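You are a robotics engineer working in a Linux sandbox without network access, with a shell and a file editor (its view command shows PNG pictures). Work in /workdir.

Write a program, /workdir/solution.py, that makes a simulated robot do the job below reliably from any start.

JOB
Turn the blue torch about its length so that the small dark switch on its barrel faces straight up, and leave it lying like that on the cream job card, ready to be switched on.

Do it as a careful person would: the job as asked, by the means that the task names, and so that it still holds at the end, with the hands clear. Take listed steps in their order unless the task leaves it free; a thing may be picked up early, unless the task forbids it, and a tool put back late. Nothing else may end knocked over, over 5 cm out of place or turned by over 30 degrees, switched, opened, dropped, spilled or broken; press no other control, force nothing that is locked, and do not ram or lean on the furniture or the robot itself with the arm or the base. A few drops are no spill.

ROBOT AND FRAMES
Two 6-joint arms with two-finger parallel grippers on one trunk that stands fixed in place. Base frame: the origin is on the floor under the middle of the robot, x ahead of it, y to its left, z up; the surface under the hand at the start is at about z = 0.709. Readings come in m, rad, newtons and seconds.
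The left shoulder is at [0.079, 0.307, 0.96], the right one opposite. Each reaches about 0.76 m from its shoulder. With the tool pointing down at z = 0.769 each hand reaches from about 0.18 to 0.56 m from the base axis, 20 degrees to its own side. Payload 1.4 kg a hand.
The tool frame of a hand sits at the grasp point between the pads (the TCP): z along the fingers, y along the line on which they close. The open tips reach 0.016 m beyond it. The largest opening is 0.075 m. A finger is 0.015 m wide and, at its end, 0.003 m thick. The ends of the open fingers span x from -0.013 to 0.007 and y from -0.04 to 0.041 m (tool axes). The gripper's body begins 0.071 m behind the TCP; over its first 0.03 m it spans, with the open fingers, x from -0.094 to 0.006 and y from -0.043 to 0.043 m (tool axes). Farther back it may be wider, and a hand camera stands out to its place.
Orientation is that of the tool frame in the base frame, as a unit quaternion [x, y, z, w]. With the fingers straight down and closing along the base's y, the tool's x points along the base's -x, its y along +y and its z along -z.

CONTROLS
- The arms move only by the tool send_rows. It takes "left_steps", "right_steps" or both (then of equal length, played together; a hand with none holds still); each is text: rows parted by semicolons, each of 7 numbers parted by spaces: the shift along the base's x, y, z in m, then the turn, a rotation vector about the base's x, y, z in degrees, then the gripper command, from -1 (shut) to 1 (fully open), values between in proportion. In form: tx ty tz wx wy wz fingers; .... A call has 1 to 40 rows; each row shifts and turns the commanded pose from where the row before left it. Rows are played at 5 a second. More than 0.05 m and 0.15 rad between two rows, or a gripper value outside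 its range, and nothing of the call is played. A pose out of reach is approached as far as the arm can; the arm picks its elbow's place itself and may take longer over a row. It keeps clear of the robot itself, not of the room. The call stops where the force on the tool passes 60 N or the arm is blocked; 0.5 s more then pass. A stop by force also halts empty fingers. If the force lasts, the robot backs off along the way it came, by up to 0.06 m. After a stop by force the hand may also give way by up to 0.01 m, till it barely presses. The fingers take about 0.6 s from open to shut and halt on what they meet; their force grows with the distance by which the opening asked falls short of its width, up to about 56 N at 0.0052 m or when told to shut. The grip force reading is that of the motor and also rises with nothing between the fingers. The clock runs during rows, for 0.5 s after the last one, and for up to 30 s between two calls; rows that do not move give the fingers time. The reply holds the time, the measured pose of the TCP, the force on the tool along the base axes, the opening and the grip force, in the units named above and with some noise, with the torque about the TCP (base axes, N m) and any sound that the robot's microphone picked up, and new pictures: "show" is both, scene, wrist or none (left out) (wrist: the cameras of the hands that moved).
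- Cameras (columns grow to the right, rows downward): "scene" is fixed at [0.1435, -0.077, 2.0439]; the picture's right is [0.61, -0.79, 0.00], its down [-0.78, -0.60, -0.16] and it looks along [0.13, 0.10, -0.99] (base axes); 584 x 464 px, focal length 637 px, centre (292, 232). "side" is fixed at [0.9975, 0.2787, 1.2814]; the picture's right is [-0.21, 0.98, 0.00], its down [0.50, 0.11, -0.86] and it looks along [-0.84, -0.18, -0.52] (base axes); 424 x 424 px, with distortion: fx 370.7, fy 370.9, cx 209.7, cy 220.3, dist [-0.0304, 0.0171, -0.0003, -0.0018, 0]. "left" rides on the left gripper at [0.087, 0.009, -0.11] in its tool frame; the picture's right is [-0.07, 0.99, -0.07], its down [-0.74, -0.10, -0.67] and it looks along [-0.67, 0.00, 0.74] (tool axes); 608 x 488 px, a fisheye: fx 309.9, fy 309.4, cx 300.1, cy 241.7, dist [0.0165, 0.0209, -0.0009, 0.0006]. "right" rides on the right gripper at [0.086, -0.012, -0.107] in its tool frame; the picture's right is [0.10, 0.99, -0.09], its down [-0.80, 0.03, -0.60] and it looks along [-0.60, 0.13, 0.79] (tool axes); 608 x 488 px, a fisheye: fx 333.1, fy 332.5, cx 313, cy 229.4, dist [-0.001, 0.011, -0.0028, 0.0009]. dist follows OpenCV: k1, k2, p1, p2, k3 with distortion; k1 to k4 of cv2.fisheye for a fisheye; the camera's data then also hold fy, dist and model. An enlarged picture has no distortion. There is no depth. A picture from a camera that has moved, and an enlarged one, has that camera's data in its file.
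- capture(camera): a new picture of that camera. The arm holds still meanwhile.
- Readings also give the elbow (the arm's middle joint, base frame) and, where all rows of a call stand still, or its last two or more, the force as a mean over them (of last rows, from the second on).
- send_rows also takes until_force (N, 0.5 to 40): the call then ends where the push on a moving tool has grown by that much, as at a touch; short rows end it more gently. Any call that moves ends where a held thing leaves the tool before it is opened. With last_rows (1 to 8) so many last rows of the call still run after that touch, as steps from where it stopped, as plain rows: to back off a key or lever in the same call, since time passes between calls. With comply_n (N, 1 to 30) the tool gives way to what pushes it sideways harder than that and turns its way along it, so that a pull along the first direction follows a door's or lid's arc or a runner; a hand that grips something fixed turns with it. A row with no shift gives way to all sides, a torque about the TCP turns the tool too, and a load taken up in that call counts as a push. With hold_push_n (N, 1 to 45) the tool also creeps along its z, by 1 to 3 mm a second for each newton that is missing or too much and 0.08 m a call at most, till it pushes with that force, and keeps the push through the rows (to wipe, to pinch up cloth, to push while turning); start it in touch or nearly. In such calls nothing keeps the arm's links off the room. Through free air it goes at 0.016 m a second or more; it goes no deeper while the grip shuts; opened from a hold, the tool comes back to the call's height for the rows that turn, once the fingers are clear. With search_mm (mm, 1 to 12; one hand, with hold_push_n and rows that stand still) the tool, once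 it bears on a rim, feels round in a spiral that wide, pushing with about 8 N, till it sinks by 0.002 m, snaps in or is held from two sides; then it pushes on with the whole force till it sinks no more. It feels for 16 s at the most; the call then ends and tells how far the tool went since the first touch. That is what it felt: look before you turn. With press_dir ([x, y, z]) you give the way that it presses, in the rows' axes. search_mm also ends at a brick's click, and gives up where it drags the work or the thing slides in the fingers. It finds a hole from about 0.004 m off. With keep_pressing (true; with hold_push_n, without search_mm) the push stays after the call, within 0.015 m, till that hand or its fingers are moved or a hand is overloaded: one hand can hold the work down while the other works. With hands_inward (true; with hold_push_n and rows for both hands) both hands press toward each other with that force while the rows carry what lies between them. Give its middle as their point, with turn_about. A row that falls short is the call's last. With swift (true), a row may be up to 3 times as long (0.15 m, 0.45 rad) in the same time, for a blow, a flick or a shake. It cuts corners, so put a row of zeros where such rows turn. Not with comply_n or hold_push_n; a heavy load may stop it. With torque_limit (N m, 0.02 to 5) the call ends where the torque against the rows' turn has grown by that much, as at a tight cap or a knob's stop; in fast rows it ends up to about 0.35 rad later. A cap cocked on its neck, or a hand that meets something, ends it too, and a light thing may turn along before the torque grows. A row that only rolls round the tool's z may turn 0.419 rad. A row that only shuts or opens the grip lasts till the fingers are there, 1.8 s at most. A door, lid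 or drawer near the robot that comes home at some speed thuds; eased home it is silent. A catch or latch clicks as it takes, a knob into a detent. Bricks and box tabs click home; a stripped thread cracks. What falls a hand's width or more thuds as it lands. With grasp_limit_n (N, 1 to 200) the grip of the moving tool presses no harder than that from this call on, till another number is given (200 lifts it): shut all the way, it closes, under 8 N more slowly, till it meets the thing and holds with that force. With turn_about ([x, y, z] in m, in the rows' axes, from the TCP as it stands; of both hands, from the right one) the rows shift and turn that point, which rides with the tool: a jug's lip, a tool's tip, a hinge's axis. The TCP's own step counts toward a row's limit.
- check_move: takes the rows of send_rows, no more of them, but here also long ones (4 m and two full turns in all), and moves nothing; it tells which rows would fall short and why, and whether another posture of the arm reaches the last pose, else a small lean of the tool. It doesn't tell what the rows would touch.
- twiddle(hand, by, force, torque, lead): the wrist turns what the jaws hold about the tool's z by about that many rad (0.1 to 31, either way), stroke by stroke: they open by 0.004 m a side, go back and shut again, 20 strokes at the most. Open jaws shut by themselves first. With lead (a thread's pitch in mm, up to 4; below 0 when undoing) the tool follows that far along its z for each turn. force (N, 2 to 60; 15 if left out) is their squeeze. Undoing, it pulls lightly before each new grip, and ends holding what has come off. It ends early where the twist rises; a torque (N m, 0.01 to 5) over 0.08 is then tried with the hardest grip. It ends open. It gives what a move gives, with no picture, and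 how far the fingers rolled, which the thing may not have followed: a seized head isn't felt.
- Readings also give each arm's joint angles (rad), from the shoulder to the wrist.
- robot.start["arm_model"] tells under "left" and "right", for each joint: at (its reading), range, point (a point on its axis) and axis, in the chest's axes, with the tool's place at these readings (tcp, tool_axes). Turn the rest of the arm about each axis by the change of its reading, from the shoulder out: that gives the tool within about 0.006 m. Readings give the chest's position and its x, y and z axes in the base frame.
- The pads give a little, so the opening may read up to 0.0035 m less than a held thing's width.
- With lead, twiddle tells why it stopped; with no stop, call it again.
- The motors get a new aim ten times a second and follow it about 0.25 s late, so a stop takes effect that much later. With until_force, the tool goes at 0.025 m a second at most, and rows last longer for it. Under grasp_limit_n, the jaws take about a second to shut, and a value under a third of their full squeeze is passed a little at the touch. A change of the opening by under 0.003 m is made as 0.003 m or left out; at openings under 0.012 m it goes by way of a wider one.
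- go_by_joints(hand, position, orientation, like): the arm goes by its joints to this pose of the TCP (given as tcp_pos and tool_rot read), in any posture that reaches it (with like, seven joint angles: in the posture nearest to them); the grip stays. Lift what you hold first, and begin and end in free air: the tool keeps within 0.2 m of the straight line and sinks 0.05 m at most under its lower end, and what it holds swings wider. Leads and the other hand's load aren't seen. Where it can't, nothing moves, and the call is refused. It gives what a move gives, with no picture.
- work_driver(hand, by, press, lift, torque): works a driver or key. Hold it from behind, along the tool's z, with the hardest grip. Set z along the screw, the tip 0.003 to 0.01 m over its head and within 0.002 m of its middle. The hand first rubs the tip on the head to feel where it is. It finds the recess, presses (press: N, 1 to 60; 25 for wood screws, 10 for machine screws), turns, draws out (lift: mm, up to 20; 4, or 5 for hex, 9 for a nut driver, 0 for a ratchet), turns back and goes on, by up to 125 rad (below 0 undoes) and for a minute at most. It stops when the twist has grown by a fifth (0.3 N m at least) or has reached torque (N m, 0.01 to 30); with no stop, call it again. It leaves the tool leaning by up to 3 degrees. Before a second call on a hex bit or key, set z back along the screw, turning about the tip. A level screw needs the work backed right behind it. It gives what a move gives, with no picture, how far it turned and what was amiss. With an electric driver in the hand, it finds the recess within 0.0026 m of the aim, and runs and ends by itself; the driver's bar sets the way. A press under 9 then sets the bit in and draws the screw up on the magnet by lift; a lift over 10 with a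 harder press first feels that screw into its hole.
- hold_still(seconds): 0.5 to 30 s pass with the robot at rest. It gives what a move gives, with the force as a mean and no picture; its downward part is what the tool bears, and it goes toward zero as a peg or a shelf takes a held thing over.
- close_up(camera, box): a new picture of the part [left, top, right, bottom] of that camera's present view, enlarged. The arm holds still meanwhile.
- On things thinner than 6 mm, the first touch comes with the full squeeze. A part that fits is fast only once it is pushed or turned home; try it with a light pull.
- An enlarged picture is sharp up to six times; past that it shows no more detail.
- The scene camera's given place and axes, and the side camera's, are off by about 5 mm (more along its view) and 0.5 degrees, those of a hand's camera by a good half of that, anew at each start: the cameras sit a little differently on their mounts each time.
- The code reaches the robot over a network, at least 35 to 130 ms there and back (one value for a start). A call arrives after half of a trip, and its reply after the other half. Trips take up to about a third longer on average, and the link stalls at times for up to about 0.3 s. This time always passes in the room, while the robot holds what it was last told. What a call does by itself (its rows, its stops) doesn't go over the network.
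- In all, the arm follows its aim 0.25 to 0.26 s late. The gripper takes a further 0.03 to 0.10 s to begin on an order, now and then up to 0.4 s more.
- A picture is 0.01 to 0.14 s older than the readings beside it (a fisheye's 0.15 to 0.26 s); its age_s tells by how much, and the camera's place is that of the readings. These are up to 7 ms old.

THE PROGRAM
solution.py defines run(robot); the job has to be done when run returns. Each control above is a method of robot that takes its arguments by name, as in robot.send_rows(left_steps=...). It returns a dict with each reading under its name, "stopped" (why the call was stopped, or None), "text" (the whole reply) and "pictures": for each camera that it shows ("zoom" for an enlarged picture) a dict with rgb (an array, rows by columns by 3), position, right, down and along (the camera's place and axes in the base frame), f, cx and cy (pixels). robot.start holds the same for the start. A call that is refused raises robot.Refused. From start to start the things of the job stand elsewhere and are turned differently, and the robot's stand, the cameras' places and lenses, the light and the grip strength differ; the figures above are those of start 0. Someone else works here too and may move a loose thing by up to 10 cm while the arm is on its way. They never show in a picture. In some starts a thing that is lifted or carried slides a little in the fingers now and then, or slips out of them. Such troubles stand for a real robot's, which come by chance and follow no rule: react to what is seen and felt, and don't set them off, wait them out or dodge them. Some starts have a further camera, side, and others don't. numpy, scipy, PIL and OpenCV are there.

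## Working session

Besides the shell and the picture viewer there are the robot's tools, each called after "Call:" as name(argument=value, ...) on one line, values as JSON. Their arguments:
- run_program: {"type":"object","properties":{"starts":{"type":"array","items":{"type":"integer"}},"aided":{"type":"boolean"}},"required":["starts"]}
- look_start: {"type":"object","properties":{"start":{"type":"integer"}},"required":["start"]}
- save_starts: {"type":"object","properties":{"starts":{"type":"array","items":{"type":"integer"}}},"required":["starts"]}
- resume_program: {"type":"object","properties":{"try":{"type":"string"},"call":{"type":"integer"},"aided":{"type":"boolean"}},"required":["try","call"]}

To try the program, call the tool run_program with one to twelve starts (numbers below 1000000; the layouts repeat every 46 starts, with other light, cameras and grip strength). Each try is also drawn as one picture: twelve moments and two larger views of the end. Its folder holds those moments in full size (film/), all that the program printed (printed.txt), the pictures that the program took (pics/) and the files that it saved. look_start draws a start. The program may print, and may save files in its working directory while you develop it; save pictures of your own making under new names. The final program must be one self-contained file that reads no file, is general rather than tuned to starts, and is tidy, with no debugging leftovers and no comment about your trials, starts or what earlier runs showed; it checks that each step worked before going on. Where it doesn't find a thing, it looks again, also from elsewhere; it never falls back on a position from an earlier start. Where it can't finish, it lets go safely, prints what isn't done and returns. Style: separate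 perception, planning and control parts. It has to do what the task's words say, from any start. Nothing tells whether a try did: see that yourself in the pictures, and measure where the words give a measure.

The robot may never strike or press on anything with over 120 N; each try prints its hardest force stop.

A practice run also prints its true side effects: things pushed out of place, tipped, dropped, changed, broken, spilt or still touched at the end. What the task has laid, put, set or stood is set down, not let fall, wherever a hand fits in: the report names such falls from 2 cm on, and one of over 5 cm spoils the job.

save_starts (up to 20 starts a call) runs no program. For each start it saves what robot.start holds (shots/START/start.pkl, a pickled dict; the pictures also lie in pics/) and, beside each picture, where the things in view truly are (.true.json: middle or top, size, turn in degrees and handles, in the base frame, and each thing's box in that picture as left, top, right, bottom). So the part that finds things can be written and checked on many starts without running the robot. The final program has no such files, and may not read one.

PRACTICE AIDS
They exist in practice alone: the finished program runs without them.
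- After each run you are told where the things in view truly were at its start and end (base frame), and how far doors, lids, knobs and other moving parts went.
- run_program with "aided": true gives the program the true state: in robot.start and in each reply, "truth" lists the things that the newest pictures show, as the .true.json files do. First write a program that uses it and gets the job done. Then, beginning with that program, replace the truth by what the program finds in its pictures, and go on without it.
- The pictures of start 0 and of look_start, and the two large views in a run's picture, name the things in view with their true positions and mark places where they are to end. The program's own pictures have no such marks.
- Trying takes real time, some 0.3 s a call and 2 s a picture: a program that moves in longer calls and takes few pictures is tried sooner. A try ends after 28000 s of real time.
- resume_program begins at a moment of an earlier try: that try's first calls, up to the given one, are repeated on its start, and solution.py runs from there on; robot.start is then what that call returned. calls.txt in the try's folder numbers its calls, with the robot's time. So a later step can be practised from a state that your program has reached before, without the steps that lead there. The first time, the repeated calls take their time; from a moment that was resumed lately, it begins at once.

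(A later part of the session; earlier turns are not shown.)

Call:
run_program(starts=[47,48,51,53,62,66,71,106], aided=true)

```text
start 47: the program ran to its end; ended at 292 s after 205 calls; force stops 0; side effects: none; picture: runs/035_start47/film.png
truly, at the start (base frame, m): torch middle [0.372, 0.022, 0.71], turned 176.0 degrees; job card middle [0.426, -0.134, 0.691], turned -175.0 degrees; shaft blank middle [0.559, -0.232, 0.857], turned 170.0 degrees; shaft blank middle [0.56, -0.265, 0.851], turned -17.0 degrees; shaft blank middle [0.559, -0.295, 0.851], turned -17.0 degrees; shaft blank middle [0.566, -0.274, 0.857], turned -14.0 degrees; shaft blank middle [0.57, -0.271, 0.865], turned -9.0 degrees; shaft blank middle [0.565, -0.314, 0.851], turned -19.0 degrees; shaft blank middle [0.572, -0.3, 0.858], turned -16.0 degrees; shaft blank middle [0.578, -0.262, 0.862], turned -8.0 degrees; shaft blank middle [0.588, -0.274, 0.857], turned -11.0 degrees; shaft blank middle [0.58, -0.33, 0.851], turned -24.0 degrees; shaft blank middle [0.6, -0.234, 0.863], turned 175.0 degrees; shaft blank middle [0.602, -0.266, 0.855], turned -17.0 degrees; shaft blank middle [0.604, -0.287, 0.857], turned -12.0 degrees; shaft blank middle [0.607, -0.303, 0.857], turned -20.0 degrees
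truly, at the end (base frame, m): torch middle [0.424, -0.109, 0.711], turned 143.0 degrees; job card middle [0.428, -0.136, 0.691], turned -174.0 degrees; shaft blank middle [0.559, -0.295, 0.851], turned -17.0 degrees; shaft blank middle [0.565, -0.314, 0.851], turned -19.0 degrees; shaft blank middle [0.572, -0.3, 0.858], turned -16.0 degrees; shaft blank middle [0.56, -0.265, 0.851], turned -17.0 degrees; shaft blank middle [0.566, -0.274, 0.857], turned -14.0 degrees; shaft blank middle [0.57, -0.271, 0.865], turned -9.0 degrees; shaft blank middle [0.58, -0.33, 0.851], turned -24.0 degrees; driving dog middle [0.447, -0.345, 0.696], turned -150.0 degrees; shaft blank middle [0.559, -0.232, 0.857], turned 170.0 degrees; steel shaft stand middle [0.465, 0.449, 0.709], turned -165.0 degrees; shaft blank middle [0.578, -0.262, 0.862], turned -8.0 degrees; shaft blank middle [0.588, -0.274, 0.857], turned -11.0 degrees; dog thumb screw middle [0.477, -0.327, 0.696], turned to 0.0 degrees (shut 0.0, open 810.0); shaft blank middle [0.604, -0.322, 0.851], turned -22.0 degrees
truly, parts that move: dog thumb screw turns from 0 (shut) to 810 (open) degrees: 0 at the start, 0 to 0 on the way, 0 at the end; dog screw stem slides from 0 (shut) to 3 (open) mm: -0 at the start, -0 to -0 on the way, -0 at the end; yellow gauge case lid turns from 0 (shut) to 110 (open) degrees: -0 at the start, -0 to -0 on the way, -0 at the end

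start 48: the program ran to its end; ended at 209 s after 128 calls; force stops 0; side effects: none; picture: runs/035_start48/film.png
truly, at the start (base frame, m): torch middle [0.334, 0.064, 0.797], turned -177.0 degrees; job card middle [0.336, -0.182, 0.769], turned -6.0 degrees; shaft blank middle [0.329, 0.04, 0.777], turned -84.0 degrees; master shaft middle [0.402, 0.099, 0.777], turned 65.0 degrees; dark green tray middle [0.366, 0.146, 0.784], turned -175.0 degrees; driving dog middle [0.445, -0.401, 0.775], turned -154.0 degrees; dog thumb screw middle [0.48, -0.383, 0.775], turned to 0.0 degrees (shut 0.0, open 810.0); shaft blank middle [0.483, -0.557, 0.773], turned -171.0 degrees; ground shaft middle [0.717, -0.333, 0.906], turned -176.0 degrees; ground shaft middle [0.719, -0.358, 0.906], turned -176.0 degrees; ground shaft middle [0.72, -0.383, 0.906], turned -176.0 degrees; red parts bin middle [0.499, 0.373, 0.797], turned -171.0 degrees; yellow hole plate middle [0.744, -0.294, 0.858], turned -176.0 degrees; ground shaft middle [0.742, -0.307, 0.906], turned -176.0 degrees; ground shaft middle [0.743, -0.332, 0.906], turned -176.0 degrees; ground shaft middle [0.722, -0.408, 0.906], turned -176.0 degrees
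truly, at the end (base frame, m): torch middle [0.34, -0.157, 0.794], turned 131.0 degrees; job card middle [0.337, -0.184, 0.769], turned -6.0 degrees; driving dog middle [0.445, -0.401, 0.775], turned -154.0 degrees; steel shaft stand middle [0.445, 0.524, 0.791], turned -146.0 degrees; dog thumb screw middle [0.48, -0.383, 0.775], turned to 0.0 degrees (shut 0.0, open 810.0); red parts bin middle [0.499, 0.373, 0.797], turned -171.0 degrees; dark green tray middle [0.366, 0.146, 0.784], turned -175.0 degrees; shaft blank middle [0.483, -0.557, 0.773], turned -171.0 degrees; master shaft middle [0.402, 0.099, 0.777], turned 65.0 degrees; shaft blank middle [0.329, 0.04, 0.777], turned -84.0 degrees
truly, parts that move: dog thumb screw turns from 0 (shut) to 810 (open) degrees: 0 at the start, 0 to 0 on the way, 0 at the end; yellow gauge case lid turns from 0 (shut) to 110 (open) degrees: -0 at the start, -0 to -0 on the way, -0 at the end; dog screw stem slides from -1 (shut) to 3 (open) mm: 0 at the start, 0 to 0 on the way, 0 at the end

start 51: the program ran to its end; ended at 401 s after 305 calls; force stops 0; side effects: none; picture: runs/035_start51/film.png
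truly, at the start (base frame, m): torch middle [0.369, 0.148, 0.833], turned -180.0 degrees; job card middle [0.48, 0.018, 0.781], turned -91.0 degrees; shaft blank middle [0.368, 0.203, 0.789], turned -90.0 degrees; dark green tray middle [0.389, 0.259, 0.796], turned -180.0 degrees; red parts bin middle [0.473, 0.454, 0.808], turned 178.0 degrees; shaft blank middle [0.596, -0.237, 0.964], turned -6.0 degrees; shaft blank middle [0.605, -0.246, 0.971], turned -3.0 degrees; shaft blank middle [0.61, -0.242, 0.979], turned 2.0 degrees; shaft blank middle [0.617, -0.23, 0.976], turned 3.0 degrees; shaft blank middle [0.635, -0.193, 0.978], turned -174.0 degrees; shaft blank middle [0.651, -0.145, 0.964], turned 90.0 degrees; shaft blank middle [0.602, -0.27, 0.964], turned -6.0 degrees; shaft blank middle [0.63, -0.241, 0.971], turned 0.0 degrees; shaft blank middle [0.644, -0.229, 0.968], turned -6.0 degrees; shaft blank middle [0.618, -0.273, 0.971], turned -5.0 degrees; shaft blank middle [0.613, -0.29, 0.964], turned -8.0 degrees
truly, at the end (base frame, m): torch middle [0.455, 0.015, 0.804], turned 132.0 degrees; job card middle [0.484, 0.018, 0.781], turned -91.0 degrees; dark green tray middle [0.389, 0.259, 0.796], turned -180.0 degrees; shaft blank middle [0.368, 0.203, 0.789], turned -90.0 degrees; driving dog middle [0.456, -0.393, 0.787], turned -159.0 degrees; red parts bin middle [0.473, 0.454, 0.808], turned 178.0 degrees; dog thumb screw middle [0.494, -0.379, 0.787], turned to 0.0 degrees (shut 0.0, open 810.0); shaft blank middle [0.475, -0.505, 0.785], turned -172.0 degrees; shaft blank middle [0.602, -0.27, 0.964], turned -6.0 degrees; shaft blank middle [0.596, -0.237, 0.964], turned -6.0 degrees; steel shaft stand middle [0.448, 0.622, 0.803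], turned -117.0 degrees; shaft blank middle [0.613, -0.29, 0.964], turned -8.0 degrees; shaft blank middle [0.605, -0.246, 0.971], turned -3.0 degrees; shaft blank middle [0.618, -0.273, 0.971], turned -5.0 degrees; shaft blank middle [0.61, -0.242, 0.979], turned 2.0 degrees; shaft blank middle [0.633, -0.306, 0.964], turned -13.0 degrees
truly, parts that move: dog thumb screw turns from 0 (shut) to 810 (open) degrees: 0 at the start, 0 to 0 on the way, 0 at the end; yellow gauge case lid turns from 0 (shut) to 110 (open) degrees: -0 at the start, -0 to -0 on the way, -0 at the end; dog screw stem slides from -1 (shut) to 3 (open) mm: -0 at the start, -0 to -0 on the way, -0 at the end

start 53: the program ran to its end; ended at 2115 s after 1576 calls; force stops 0; side effects: none; picture: runs/035_start53/film.png
truly, at the start (base frame, m): torch middle [0.375, 0.02, 0.724], turned -171.0 degrees; job card middle [0.342, -0.179, 0.703], turned 174.0 degrees; shaft blank middle [0.385, 0.095, 0.711], turned -86.0 degrees; shaft blank middle [0.603, -0.237, 0.871], turned -14.0 degrees; shaft blank middle [0.607, -0.234, 0.878], turned -10.0 degrees; shaft blank middle [0.609, -0.263, 0.872], turned -16.0 degrees; dark green tray middle [0.4, 0.146, 0.717], turned -176.0 degrees; shaft blank middle [0.615, -0.225, 0.875], turned -8.0 degrees; dog thumb screw middle [0.467, -0.347, 0.709], turned to 0.0 degrees (shut 0.0, open 810.0); driving dog middle [0.45, -0.379, 0.709], turned -118.0 degrees; shaft blank middle [0.625, -0.236, 0.871], turned -11.0 degrees; shaft blank middle [0.639, -0.229, 0.868], turned -17.0 degrees; shaft blank middle [0.638, -0.196, 0.877], turned 175.0 degrees; shaft blank middle [0.641, -0.25, 0.871], turned -13.0 degrees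; shaft blank middle [0.644, -0.266, 0.871], turned -20.0 degrees; shaft blank middle [0.648, -0.245, 0.865], turned -24.0 degrees
truly, at the end (base frame, m): torch middle [0.337, -0.205, 0.725], turned -145.0 degrees; job card middle [0.34, -0.18, 0.703], turned 171.0 degrees; driving dog middle [0.45, -0.379, 0.709], turned -118.0 degrees; dog thumb screw middle [0.467, -0.347, 0.709], turned to 0.0 degrees (shut 0.0, open 810.0); red parts bin middle [0.496, 0.316, 0.727], turned -178.0 degrees; steel shaft stand middle [0.515, 0.424, 0.722], turned 165.0 degrees; shaft blank middle [0.609, -0.263, 0.872], turned -16.0 degrees; shaft blank middle [0.603, -0.237, 0.871], turned -14.0 degrees; shaft blank middle [0.607, -0.234, 0.878], turned -10.0 degrees; dark green tray middle [0.4, 0.146, 0.717], turned -176.0 degrees; shaft blank middle [0.492, -0.528, 0.707], turned -172.0 degrees; shaft blank middle [0.615, -0.225, 0.875], turned -8.0 degrees; shaft blank middle [0.625, -0.236, 0.871], turned -11.0 degrees; shaft blank middle [0.644, -0.266, 0.871], turned -20.0 degrees; shaft blank middle [0.641, -0.25, 0.871], turned -13.0 degrees; shaft blank middle [0.385, 0.095, 0.711], turned -86.0 degrees
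truly, parts that move: dog thumb screw turns from 0 (shut) to 810 (open) degrees: 0 at the start, 0 to 0 on the way, 0 at the end; dog screw stem slides from 0 (shut) to 3 (open) mm: -0 at the start, -0 to -0 on the way, -0 at the end; yellow gauge case lid turns from 0 (shut) to 110 (open) degrees: -0 at the start, -0 to -0 on the way, -0 at the end

start 62: the program ran to its end; ended at 256 s after 143 calls; force stops 0; side effects: none; picture: runs/035_start62/film.png
truly, at the start (base frame, m): torch middle [0.367, 0.035, 0.769], turned -178.0 degrees; job card middle [0.249, -0.136, 0.718], turned 28.0 degrees; shaft blank middle [0.595, -0.25, 0.897], turned -179.0 degrees; driving dog middle [0.432, -0.362, 0.724], turned 151.0 degrees; shaft blank middle [0.61, -0.321, 0.891], turned -14.0 degrees; dog thumb screw middle [0.464, -0.38, 0.724], turned to 0.0 degrees (shut 0.0, open 810.0); shaft blank middle [0.638, -0.29, 0.886], turned -12.0 degrees; shaft blank middle [0.638, -0.322, 0.884], turned -14.0 degrees; shaft blank middle [0.642, -0.34, 0.884], turned -13.0 degrees; shaft blank middle [0.648, -0.316, 0.891], turned -17.0 degrees; shaft blank middle [0.364, 0.084, 0.726], turned -88.0 degrees; shaft blank middle [0.664, -0.341, 0.884], turned -11.0 degrees; dark green tray middle [0.381, 0.136, 0.732], turned -178.0 degrees; shaft blank middle [0.427, -0.52, 0.722], turned -177.0 degrees; ground shaft middle [0.672, -0.351, 0.845], turned 179.0 degrees; ground shaft middle [0.671, -0.373, 0.845], turned 179.0 degrees
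truly, at the end (base frame, m): torch middle [0.267, -0.15, 0.741], turned -108.0 degrees; job card middle [0.246, -0.133, 0.718], turned 28.0 degrees; driving dog middle [0.432, -0.362, 0.724], turned 151.0 degrees; dog thumb screw middle [0.464, -0.38, 0.724], turned to 0.0 degrees (shut 0.0, open 810.0); shaft blank middle [0.427, -0.52, 0.722], turned -177.0 degrees; red parts bin middle [0.52, 0.333, 0.744], turned -169.0 degrees; dark green tray middle [0.381, 0.136, 0.732], turned -178.0 degrees; shaft blank middle [0.364, 0.084, 0.726], turned -88.0 degrees; feed handwheel middle [0.143, -0.746, 0.813], turned to 0.0 degrees (shut -720.0, open 720.0); infeed lever middle [0.279, -0.806, 0.918], turned to 0.0 degrees (shut 0.0, open 50.0); ground shaft middle [0.671, -0.419, 0.845], turned 179.0 degrees; feed rate knob middle [0.204, -0.819, 0.914], turned to 0.0 degrees (shut 0.0, open 180.0)
truly, parts that move: dog thumb screw turns from 0 (shut) to 810 (open) degrees: 0 at the start, 0 to 0 on the way, 0 at the end; feed handwheel turns from -720 (shut) to 720 (open) degrees: 0 at the start, 0 to 0 on the way, 0 at the end; infeed lever turns from 0 (shut) to 50 (open) degrees: 0 at the start, 0 to 0 on the way, 0 at the end; feed rate knob turns from 0 (shut) to 180 (open) degrees: 0 at the start, 0 to 0 on the way, 0 at the end; yellow gauge case lid turns from 0 (shut) to 110 (open) degrees: -0 at the start, -0 to -0 on the way, -0 at the end; second dwell knob turns from 0 (shut) to 180 (open) degrees: 0 at the start, 0 to 0 on the way, 0 at the end; dog screw stem slides from 0 (shut) to 3 (open) mm: -0 at the start, -0 to -0 on the way, -0 at the end

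start 66: the program ran to its end; ended at 397 s after 158 calls; force stops 0; side effects: none; picture: runs/035_start66/film.png
truly, at the start (base frame, m): torch middle [0.723, 0.043, 0.83], turned 174.0 degrees; job card middle [0.586, -0.043, 0.804], turned -178.0 degrees
truly, at the end (base frame, m): torch middle [0.571, -0.027, 0.826], turned 113.0 degrees; job card middle [0.583, -0.04, 0.804], turned -178.0 degrees
truly, parts that move: dog thumb screw turns from 0 (shut) to 810 (open) degrees: 0 at the start, 0 to 0 on the way, 0 at the end; yellow gauge case lid turns from 0 (shut) to 110 (open) degrees: -0 at the start, -0 to -0 on the way, -0 at the end

start 71: the program ran to its end; ended at 339 s after 205 calls; force stops 0; side effects: none; picture: runs/035_start71/film.png
truly, at the start (base frame, m): torch middle [0.354, -0.014, 0.77], turned 171.0 degrees; job card middle [0.225, -0.228, 0.717], turned 46.0 degrees; driving dog middle [0.356, -0.408, 0.723], turned -167.0 degrees; shaft blank middle [0.519, -0.321, 0.883], turned -169.0 degrees; dog thumb screw middle [0.392, -0.4, 0.723], turned to 0.0 degrees (shut 0.0, open 810.0); shaft blank middle [0.528, -0.305, 0.889], turned -171.0 degrees; shaft blank middle [0.54, -0.337, 0.883], turned 2.0 degrees; shaft blank middle [0.549, -0.344, 0.889], turned 5.0 degrees; shaft blank middle [0.549, -0.367, 0.883], turned 2.0 degrees; shaft blank middle [0.552, -0.34, 0.897], turned 10.0 degrees; shaft blank middle [0.557, -0.328, 0.894], turned 12.0 degrees; shaft blank middle [0.564, -0.367, 0.89], turned 4.0 degrees; shaft blank middle [0.562, -0.383, 0.883], turned 0.0 degrees; shaft blank middle [0.571, -0.336, 0.889], turned 8.0 degrees; shaft blank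 middle [0.574, -0.351, 0.883], turned -2.0 degrees; shaft blank middle [0.569, -0.293, 0.896], turned -165.0 degrees
truly, at the end (base frame, m): torch middle [0.256, -0.245, 0.741], turned -114.0 degrees; job card middle [0.222, -0.225, 0.717], turned 46.0 degrees; shaft blank middle [0.519, -0.321, 0.883], turned -169.0 degrees; driving dog middle [0.356, -0.408, 0.723], turned -167.0 degrees; shaft blank middle [0.528, -0.305, 0.889], turned -171.0 degrees; dog thumb screw middle [0.392, -0.4, 0.723], turned to 0.0 degrees (shut 0.0, open 810.0); shaft blank middle [0.54, -0.337, 0.883], turned 2.0 degrees; shaft blank middle [0.549, -0.344, 0.889], turned 5.0 degrees; shaft blank middle [0.549, -0.367, 0.883], turned 2.0 degrees; shaft blank middle [0.552, -0.34, 0.897], turned 10.0 degrees; shaft blank middle [0.557, -0.328, 0.894], turned 12.0 degrees; shaft blank middle [0.564, -0.367, 0.89], turned 4.0 degrees; shaft blank middle [0.562, -0.383, 0.883], turned 0.0 degrees; shaft blank middle [0.571, -0.336, 0.889], turned 8.0 degrees; shaft blank middle [0.376, -0.547, 0.721], turned 178.0 degrees; shaft blank middle [0.574, -0.351, 0.883], turned -2.0 degrees
truly, parts that move: dog thumb screw turns from 0 (shut) to 810 (open) degrees: 0 at the start, 0 to 0 on the way, 0 at the end; dog screw stem slides from 0 (shut) to 3 (open) mm: -0 at the start, -0 to -0 on the way, -0 at the end; yellow gauge case lid turns from 0 (shut) to 110 (open) degrees: -0 at the start, -0 to -0 on the way, -0 at the end

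start 106: the program ran to its end; ended at 763 s after 585 calls; force stops 0; side effects: none; picture: runs/035_start106/film.png
truly, at the start (base frame, m): torch middle [0.727, 0.108, 0.813], turned 178.0 degrees; job card middle [0.583, -0.094, 0.787], turned 67.0 degrees
truly, at the end (base frame, m): torch middle [0.572, -0.083, 0.814], turned -155.0 degrees; job card middle [0.594, -0.097, 0.788], turned 68.0 degrees; feed handwheel middle [0.429, -0.747, 0.892], turned to 0.0 degrees (shut -720.0, open 720.0); spark-out knob middle [0.316, -0.822, 1.008], turned to 0.0 degrees (shut 0.0, open 180.0)
truly, parts that move: feed handwheel turns from -720 (shut) to 720 (open) degrees: 0 at the start, 0 to 0 on the way, 0 at the end; dog thumb screw turns from 0 (shut) to 810 (open) degrees: 0 at the start, 0 to 0 on the way, 0 at the end; dog screw stem slides from -1 (shut) to 3 (open) mm: -0 at the start, -0 to -0 on the way, -0 at the end; spark-out knob turns from 0 (shut) to 180 (open) degrees: 0 at the start, 0 to 0 on the way, 0 at the end
```

```bash
cd /workdir/dev; python summ.py 035 2>&1 | tail -60; wc -l ../src/*.py
```

```text
47 r18:rest-89 r18/-18:rest-54 r18/-18:rest-19 r18/-18:(1>1) => ('scene', '3.1', '17') DONE
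48 r10:rest20 r18/18:(1>2) => ('scene', '2.7', '16') DONE
51 l18:rest20 l18/18:(2>-18) l18/18:(3>-18) l18/18:(3>18) l22/-18:(3>3) => ('scene', '-4.1', '21') DONE
53 <the torch is no longer where it was.> r10:rest20 r10/18:(2>18) r10/-18:(1>18) r10/18:(2>18) r10/-18:(1>18) r10/18:(1>18) r10/-18:(0>-18) r18/-18:(1>18) r10/-18:(0>18) r10/18:(3>18) r6/-18:(0>18) r10/18:(2>18) r6/-18:(-1>-18) r18/18:(-1>-18) r18/-18:(1>18) r10/-18:(1>18) r10/18:(3>18) r6/-18:(0>-18) r18/-18:(0>-18) r18/18:(1>18) r10/18:(4>18) r10/-18:(0>-18) r14/-18:(-1>-18) r10/-18:(0>18) r10/-18:(0>0) => ('scene', '1.0', '18') DONE
62 r14:rest20 r-10/18:(2>1) => ('scene', '-2.5', '19') DONE
66 l50/-18H:rest20 <the torch is no longer where it was.> <the torch is no longer where it was.> <the torch is no longer where it was.> <the torch is no longer where it was.> <the torch is no longer where it was.> <the torch is no longer where it was.> <the torch is no longer where it was.> <the torch is no longer where it was.> <the torch is no longer where it was.> <the torch is no longer where it was.> <the torch is no longer where it was.> <the torch is no longer where it was.> => ('scene', '20.6', '0') ['Not done: the switch does not face straight up.']
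71 r-6:rest20 r-10/18:(2>18) r-10/-18:(1>1) => ('scene', '-2.2', '19') DONE
106 l46/-18H:rest19 r22/18:(1>18) r26/18:(1>18) r26/18:(1>-18) r26/-18:(1>-18) r26/-18:(2>-18) r22/-18:(3>18) r26/18:(2>3) => ('scene', '3.3', '15') DONE
  132 ../src/p0_geometry.py
  596 ../src/p1_perception.py
  319 ../src/p2_planning.py
  180 ../src/p3_control.py
  394 ../src/p4_job.py
 1621 total
```

```bash
cd /workdir; cat src/p4_job.py
```

```text
# ======================================================================
# The job
# ======================================================================

SURVEY_VIEWS = 6
MOST_ROUNDS = MOST_CHOCKS + 30
MOST_SETBACKS_IN_A_ROW = 12
CRAMPED_REACH = 0.26
CHOCK_STROKE = np.array([-0.012, 0.009])
CHOCK_WATCH = 0.0045
CARD_GIVE = 0.0012
CARD_SLIDE = 0.01
CARD_TWIST = 4 * DEG
ROLL_TOLERANCE = FLAT / 4
SETTLING_TIME = 20


class Job:
    def __init__(self, robot):
        self.robot = robot
        arms = {side: Arm(robot.start, side) for side in SIDES}
        self.survey = Survey(arms)
        self.history = History()
        self.hands = {side: Hand(robot, Planner(arm, self.survey, self.history)) for side, arm in arms.items()}
        self.fixed_cameras = [camera for camera in ("scene", "side") if camera in robot.start["pictures"]]
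        self.calibrated, self.handicaps = set(), Counter()
        self.hand = self.hands["right"]
        self.torch = self.card = self.overview = None
        self.switch_seen = False

    # ---- looking

    def view(self, camera):
        picture = self.robot.capture(camera=camera)["pictures"][camera]
        view = View(camera, picture, self.hands[camera].joints if camera in SIDES else None)
        view.pose = self.survey.camera_pose(view)
        return view

    def park(self):
        for hand in self.hands.values():
            if abs(hand.joints - hand.planner.lookouts()[0]).max() > 0.1:
                hand.travel(hand.planner.lookouts()[0])

    def look_around(self):
        """Views from the fixed cameras, then from one lookout after another."""
        self.park()
        self.overview = self.view("scene")
        yield self.overview
        yield from map(self.view, self.fixed_cameras[1:])
        for hand in sorted(self.hands.values(), key=lambda hand: hand.side not in self.calibrated):
            for lookout in hand.planner.lookouts():
                hand.travel(lookout)
                yield from map(self.view, [hand.side, "scene"])
            self.park()

    def first_look(self):
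        """Find card, torch and obstacles well enough to choose an arm."""
        self.survey.start_over()
        self.calibrated.clear()
        for count, view in enumerate(self.look_around(), 1):
            self.survey.add(view)
            cameras = {seen.camera for seen in self.survey.views_of("card")}
            if count >= len(self.fixed_cameras) and len(cameras) >= 2 and self.survey.thing("torch"):
                break
        if not (self.survey.thing("card") and self.survey.thing("torch")):
            raise Setback("torch and card were not both found")
        self.adopt_survey()
        self.park()

    def look_again(self):
        torch_seen = card_seen = self.switch_seen = False
        for view in self.look_around():
            torch_seen = self.switch_seen or self.spot_torch(view) or torch_seen
            card_seen = card_seen or self.spot_card(view)
            if torch_seen and card_seen and (self.switch_seen or not self.switch_up()):
                break
        if not (torch_seen and card_seen):
            raise Setback(f"the {'card' if torch_seen else 'torch'} is not to be seen")
        self.map_obstacles()
        self.park()

    def calibrate(self, hand):
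        """Learn where this hand truly is from views of the card in several postures."""
        earlier, good = [hand.joints], 0
        while good < SURVEY_VIEWS and len(earlier) <= 2 * SURVEY_VIEWS:
            card, torch = self.survey.thing("card"), self.survey.thing("torch")
            earlier.append(hand.planner.viewpoint(card, torch, earlier, 0.11 if good else 0.16))
            hand.travel(earlier[-1])
            view = self.view(hand.side)
            useful = self.survey.add(view)
            if view in self.survey.views_of("card"):
                good += 1
            else:
                good += useful / 2
                self.survey.add(self.view("scene"))
        if good < SURVEY_VIEWS / 2:
            raise Setback(f"the {hand.side} hand's camera did not see the card")
        self.calibrated.add(hand.side)
        if len(self.calibrated) == 1:
            self.adopt_survey()
        else:
            self.look_again()

    def adopt_survey(self):
        self.card = self.survey.thing("card")
        self.note_torch(self.survey.thing("torch"), self.survey.views_of("torch"))
        self.map_obstacles()

    def map_obstacles(self):
        self.overview.pose = self.survey.camera_pose(self.overview)
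        obstacles = Obstacles(self.overview, self.card, self.torch)
        for hand in self.hands.values():
            hand.planner.obstacles = obstacles

    def note_torch(self, torch, views):
        """Take a new torch pose. A switch that doesn't show is where it was reckoned to be, or else underneath."""
        evidence = sum(switch_evidence(view, torch) for view in views)
        roll = switch_roll(evidence)
        self.switch_seen = roll is not None
        if roll is None:
            roll = self.torch.roll if self.torch else nearest_rest(np.angle(evidence @ np.exp(1j * ROLLS)))
            if np.interp(wrap(roll), ROLLS, evidence) < -0.3:
                roll = BEST_REST + np.copysign(4 * FLAT, wrap(roll - BEST_REST))
        self.torch = replace(torch, roll=wrap(roll))

    def spot_torch(self, view):
        """Find the lying torch in a view; tells whether it was there."""
        torch = track_torch(view, self.torch) if view.camera in self.calibrated else None
        torch = torch or find_torch(view, self.survey.bench, self.survey.length)
        if torch:
            eye = view.pose[:3, 3]
            lowest = self.survey.bench + RESTING_HEIGHT * torch.length
            height = np.clip(torch.centre[2], lowest - 0.003, lowest + RIM_HEIGHT)
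            centre = eye + (torch.centre - eye) * (height - eye[2]) / (torch.centre[2] - eye[2])
            self.note_torch(torch, [view])
            self.torch = replace(self.torch, centre=centre)
        return torch is not None

    def spot_card(self, view):
        """Find the card in a view; tells whether it was there. Small shifts count as the robot's own doing."""
        corners, whole = find_card(view, self.survey.bench, self.card.size, 0.08)
        found = corners is not None and norm(corners.mean(0) - self.card.centre) < 0.25
        found = found and (whole or view.camera in self.fixed_cameras)
        if found and self.card.margin(corners).min() < -0.012:
            card = replace(Card.between(corners), size=self.card.size)
        elif (card := track_card(view, self.card)) and view.camera not in self.calibrated:
            return True
        if card:
            move = np.append((card.centre - self.card.centre)[:2], wrap(2 * (card.yaw - self.card.yaw)) / 2)
            self.history.card_drift += move * (norm(move[:2]) < 0.025)
            self.card = replace(card, yaw=self.card.yaw + move[2])
        return found or card is not None

    def watch_load(self, hold):
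        """Look whether the torch has slid in the fingers or the card has moved; gives the hold as it is now."""
        self.torch = reckoned = Torch.at(self.hand.pose @ np.linalg.inv(hold), self.torch.length)
        self.check_grip()
        view = self.view(self.hand.side)
        end_on = abs(unit(view.pose[:3, 3] - reckoned.centre) @ reckoned.pose()[:3, 0]) > np.cos(15 * DEG)
        if not end_on and (torch := track_torch(view, reckoned, 0.7)):
            self.note_torch(torch, [view])
        if not self.spot_card(view):
            any(self.spot_card(self.view(camera)) for camera in self.fixed_cameras)
        return hold if self.torch.is_near(reckoned, 0.007) else np.linalg.solve(self.torch.pose(), self.hand.pose)

    def on_card(self):
        return self.history.laid_down and self.card.margin(self.torch.axis_points([0.45, 0.7])).min() > 0

    def switch_up(self):
        return abs(self.torch.roll) < ROLL_TOLERANCE

    def at_best_rest(self):
        centred = self.on_card() and self.card.margin(self.torch.axis_points([0.3])).min() > 0.015
        return centred and abs(self.torch.roll - BEST_REST) < ROLL_TOLERANCE

    # ---- handling

    def use(self, hand):
        if hand is not self.hand:
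            self.park()
            self.hand = hand
        if hand.side not in self.calibrated:
            self.calibrate(hand)

    def choose_hand(self):
        """Use the hand with the best grasp. Hands that will work at the card are calibrated while it is bare."""
        def cost(hand):
            grasps = hand.planner.grasps(self.torch, self.card)
            if not grasps:
                return 1000 + hand.planner.reach(self.torch.pose())
            if hand.side in self.calibrated:
                return grasps[0].cost + self.handicaps[hand.side] + (hand is not self.hand)
            return grasps[0].cost + (100 if self.on_card() else 4)

        if not self.calibrated:
            nearest, other = sorted(self.hands.values(), key=lambda hand: hand.planner.reach(self.card.pose()))
            self.use(nearest)
            if nearest.planner.reach(self.card.pose()) < CRAMPED_REACH:
                self.use(other)
        while (hand := min(self.hands.values(), key=cost)).side not in self.calibrated:
            self.use(hand)
        self.use(hand)

    def choose_grasp(self):
        """The best grasp that passes the robot's own check. Better ones that fail it count against the hand."""
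        grasps = self.hand.planner.grasps(self.torch, self.card)
        for grasp in grasps:
            pose = self.torch.level_pose() @ grasp.pose
            if self.hand.can_reach([hover(pose), pose]):
                self.handicaps[self.hand.side] = grasp.cost - grasps[0].cost
                return grasp
        self.handicaps[self.hand.side] += 200
        raise Setback("no grasp on the torch is within reach")

    def choose_placement(self, hold, height):
        for placement in self.hand.planner.placements(hold, self.torch, self.card, 60):
            way = line(self.torch.pose(), shift(z=height) @ placement.pose, 0.03) @ hold
            if self.hand.planner.slack(way).min() > -0.02 and self.hand.can_reach([*way, placement.pose @ hold]):
                return placement, way
        raise Setback("no place for the torch is within reach")

    def hover_over_torch(self):
        """Gives a grasp once the hand, from just above it, sees the torch lie as the grasp assumes."""
        for _ in range(4):
            grasp, expected = self.choose_grasp(), self.torch
            self.hand.travel(self.hand.planner.joints_for(hover(expected.level_pose() @ grasp.pose)))
            if not self.spot_torch(self.view(self.hand.side)):
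                break
            if self.torch.is_near(expected, 0.012):
                return grasp
        raise Setback("the torch is no longer where it was")

    def pick(self):
        """Gives the hand's pose in the frame of the torch that it now holds."""
        hand, grasp, failures = self.hand, self.hover_over_torch(), self.history.failed_grasps
        kind, diameter = (grasp.part, grasp.lean), 2 * grasp.part.radius * self.torch.length
        roomy = hand.planner.lies_open(self.torch, self.card)
        hand.open_to(diameter + (0.012 if roomy and failures[kind] % 2 == 0 else 0.003))
        clear = grasp.depth + diameter / 2
        hand.settle(raised(self.torch.level_pose() @ grasp.pose, clear + 0.012), (0.004, 0.002, 0.004))
        expected = self.torch
        if not self.spot_torch(self.view(hand.side)) or norm(self.torch.centre - expected.centre) > 0.01:
            raise Setback("the torch is not under the fingers")

        aside = 0.0025 * (0, 1, -1)[failures[kind] % 3]
        pose = raised(self.torch.level_pose() @ grasp.pose @ shift(y=aside), hand.standoff)
        failures[kind] += 1
        hand.settle(raised(pose, clear + 0.002), (0.004, 0.0008, 0.004))
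        left = hand.creep(pose, -upward(pose))
        if roomy and left < grasp.depth:
            hand.back_off(left)
        if grasp.depth - left < grasp.part.least_depth:
            raise Setback("the fingers did not get down round the torch")
        hand.shut()
        if not 0.85 < hand.width / diameter < 1.05:
            self.unclasp()
            raise Setback("the fingers did not close on the torch")
        failures[kind] -= 1
        pitch = RESTING_PITCH if self.on_card() else self.torch.pitch
        self.torch = replace(self.torch, pitch=pitch, roll=nearest_rest(self.torch.roll))
        return np.linalg.solve(self.torch.pose(), hand.pose)

    def holding(self):
        return self.hand.opening == 0 and self.hand.width > 0.1 * self.torch.length

    def check_grip(self):
        if not self.holding():
            raise Setback("the torch has left the fingers")

    def slide_card_back(self):
        """Undo some of the card's drift by sliding the gripped torch, and the card under it, the other way."""
        drift, yaw = self.history.card_drift[:2], self.history.card_drift[2]
        twist = turn(Z, -np.clip(yaw, -CARD_TWIST, CARD_TWIST), self.hand.pose[:3, 3])
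        end = shift(*-CARD_SLIDE * unit(drift)) @ twist @ self.hand.pose
        if norm(drift) > CARD_SLIDE and np.isfinite(self.hand.planner.effort(end)):
            self.hand.drag(self.hand.pose, end, np.zeros(3))
            self.hand.relax()

    def carry(self, hold):
        """Bring the torch over its placement; gives the placement and the hold."""
        hand, height = self.hand, CARRY_HEIGHT
        if self.on_card():
            height = TURN_HEIGHT
            self.slide_card_back()
        level = self.survey.bench + RESTING_HEIGHT * self.torch.length + height
        lifted = shift(z=np.clip(level - self.torch.centre[2], 0.01, height)) @ hand.pose
        if self.on_card():
            hand.lift_off()
        hand.settle(lifted, 0.003)
        hold = self.watch_load(hold)
        for _ in range(4):
            placement, way = self.choose_placement(hold, height)
            card, carried = self.card, hold
            for pose in way:
                hand.glide(pose)
                self.check_grip()
            hold = self.watch_load(hold)
            if norm(self.card.landmarks() - card.landmarks()).max() < 0.008 and abs(hold - carried).max() < 0.1:
                return replace(placement, pose=self.card.pose() @ np.linalg.solve(card.pose(), placement.pose)), hold
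        return placement, hold

    def lay(self, placement, hold):
        self.history.rests_in_a_row += 1
        above = shift(z=0.007) @ placement.pose @ hold
        down = self.hand.planner.way_down(above)
        if self.hand.creep(above, -Z) < 0.002 and self.hand.creep(shift(*0.04 * down) @ above, down) < 0.002:
            raise Setback("the torch did not come down on the card")

    def chock(self, placement, hold, level):
        """Stand the torch's heel on the bench beside the card and slide it on till the card is seen to give way."""
        hand, heel, inward = self.hand, HEEL[None] * self.torch.length, self.card.inward(placement.edge)
        at_edge, margins = shift(z=level - self.survey.bench) @ placement.pose @ hold, []

        def card_gives_way():
            if (at_edge - hand.pose)[:3, 3] @ inward < CHOCK_WATCH:
                if card := track_card(self.view(hand.side), self.card):
                    margins.extend(card.margin(apply(placement.pose, heel)))
            return len(margins) > 1 and margins[0] - margins[-1] > CARD_GIVE

        self.history.chocks[hand.side, placement.edge] += 1
        self.history.rests_in_a_row = 0
        start, end = shift(*np.outer(inward, CHOCK_STROKE)) @ at_edge
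        hand.glide(shift(z=TURN_HEIGHT) @ start)
        hand.creep(shift(z=0.001) @ start, -Z)
        hand.drag(start, end, apply(np.linalg.inv(hold), heel)[0], card_gives_way)

    def put_down(self, hold):
        level = self.torch.centre[2] - RESTING_HEIGHT * self.torch.length
        placement, hold = self.carry(hold)
        if placement.edge:
            self.chock(placement, hold, min(level, self.survey.bench + 0.008))
        else:
            self.lay(placement, hold)
        self.torch = Torch.at(self.hand.pose @ np.linalg.inv(hold), self.torch.length)
        self.unclasp()
        self.withdraw()
        view = self.view(self.hand.side)
        self.spot_card(view)
        if not self.spot_torch(view):
            raise Setback("the torch did not stay where it was put")
        if placement.edge and not self.switch_up():
            self.history.note_topple(placement, self.torch.roll)

    def unclasp(self):
        self.hand.relax()
        self.hand.open_to(self.hand.width + 0.022)

    def withdraw(self):
        """Set down what the hand still holds, and lift it clear with open fingers."""
        hand = self.hand
        if self.holding():
            down = hand.planner.way_down(hand.pose)
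            hand.creep(shift(*down * (self.survey.bench - hand.pose[2, 3]) / down[2]) @ hand.pose, down)
            self.unclasp()
        if hand.opening < FULL_OPENING:
            hand.glide(*hand.planner.way_up(hand.pose))
            hand.open_to(FULL_OPENING)

    def do(self):
        """Gives None when the job is seen to be done, else what is missing."""
        in_view, setbacks = False, 0
        for _ in range(MOST_ROUNDS):
            try:
                if not self.torch:
                    self.withdraw()
                    self.first_look()
                elif not in_view:
                    self.withdraw()
                    if self.switch_up():
                        self.robot.hold_still(seconds=SETTLING_TIME)
                    self.look_again()
                    if self.on_card() and self.switch_seen and self.switch_up():
                        return None
                if self.on_card() and self.history.spent >= (1 if self.at_best_rest() else 1.2):
                    break
                self.choose_hand()
                self.put_down(self.pick())
                in_view, setbacks = self.on_card() and not self.switch_up(), 0
            except (Setback, self.robot.Refused) as setback:
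                print(f"Setback: {setback}.")
                in_view, setbacks = False, setbacks + 1
                if setbacks >= MOST_SETBACKS_IN_A_ROW:
                    break
                if not self.history.laid_down and (not self.calibrated or setbacks % 5 == 0):
                    self.torch = None
        with suppress(Setback, self.robot.Refused):
            self.withdraw()
            self.park()
        return "the switch does not face straight up" if self.on_card() else "the torch is not lying on the card"


def run(robot):
    problem = Job(robot).do()
    print(f"Not done: {problem}." if problem else "The torch lies on the card with its switch straight up.")
```

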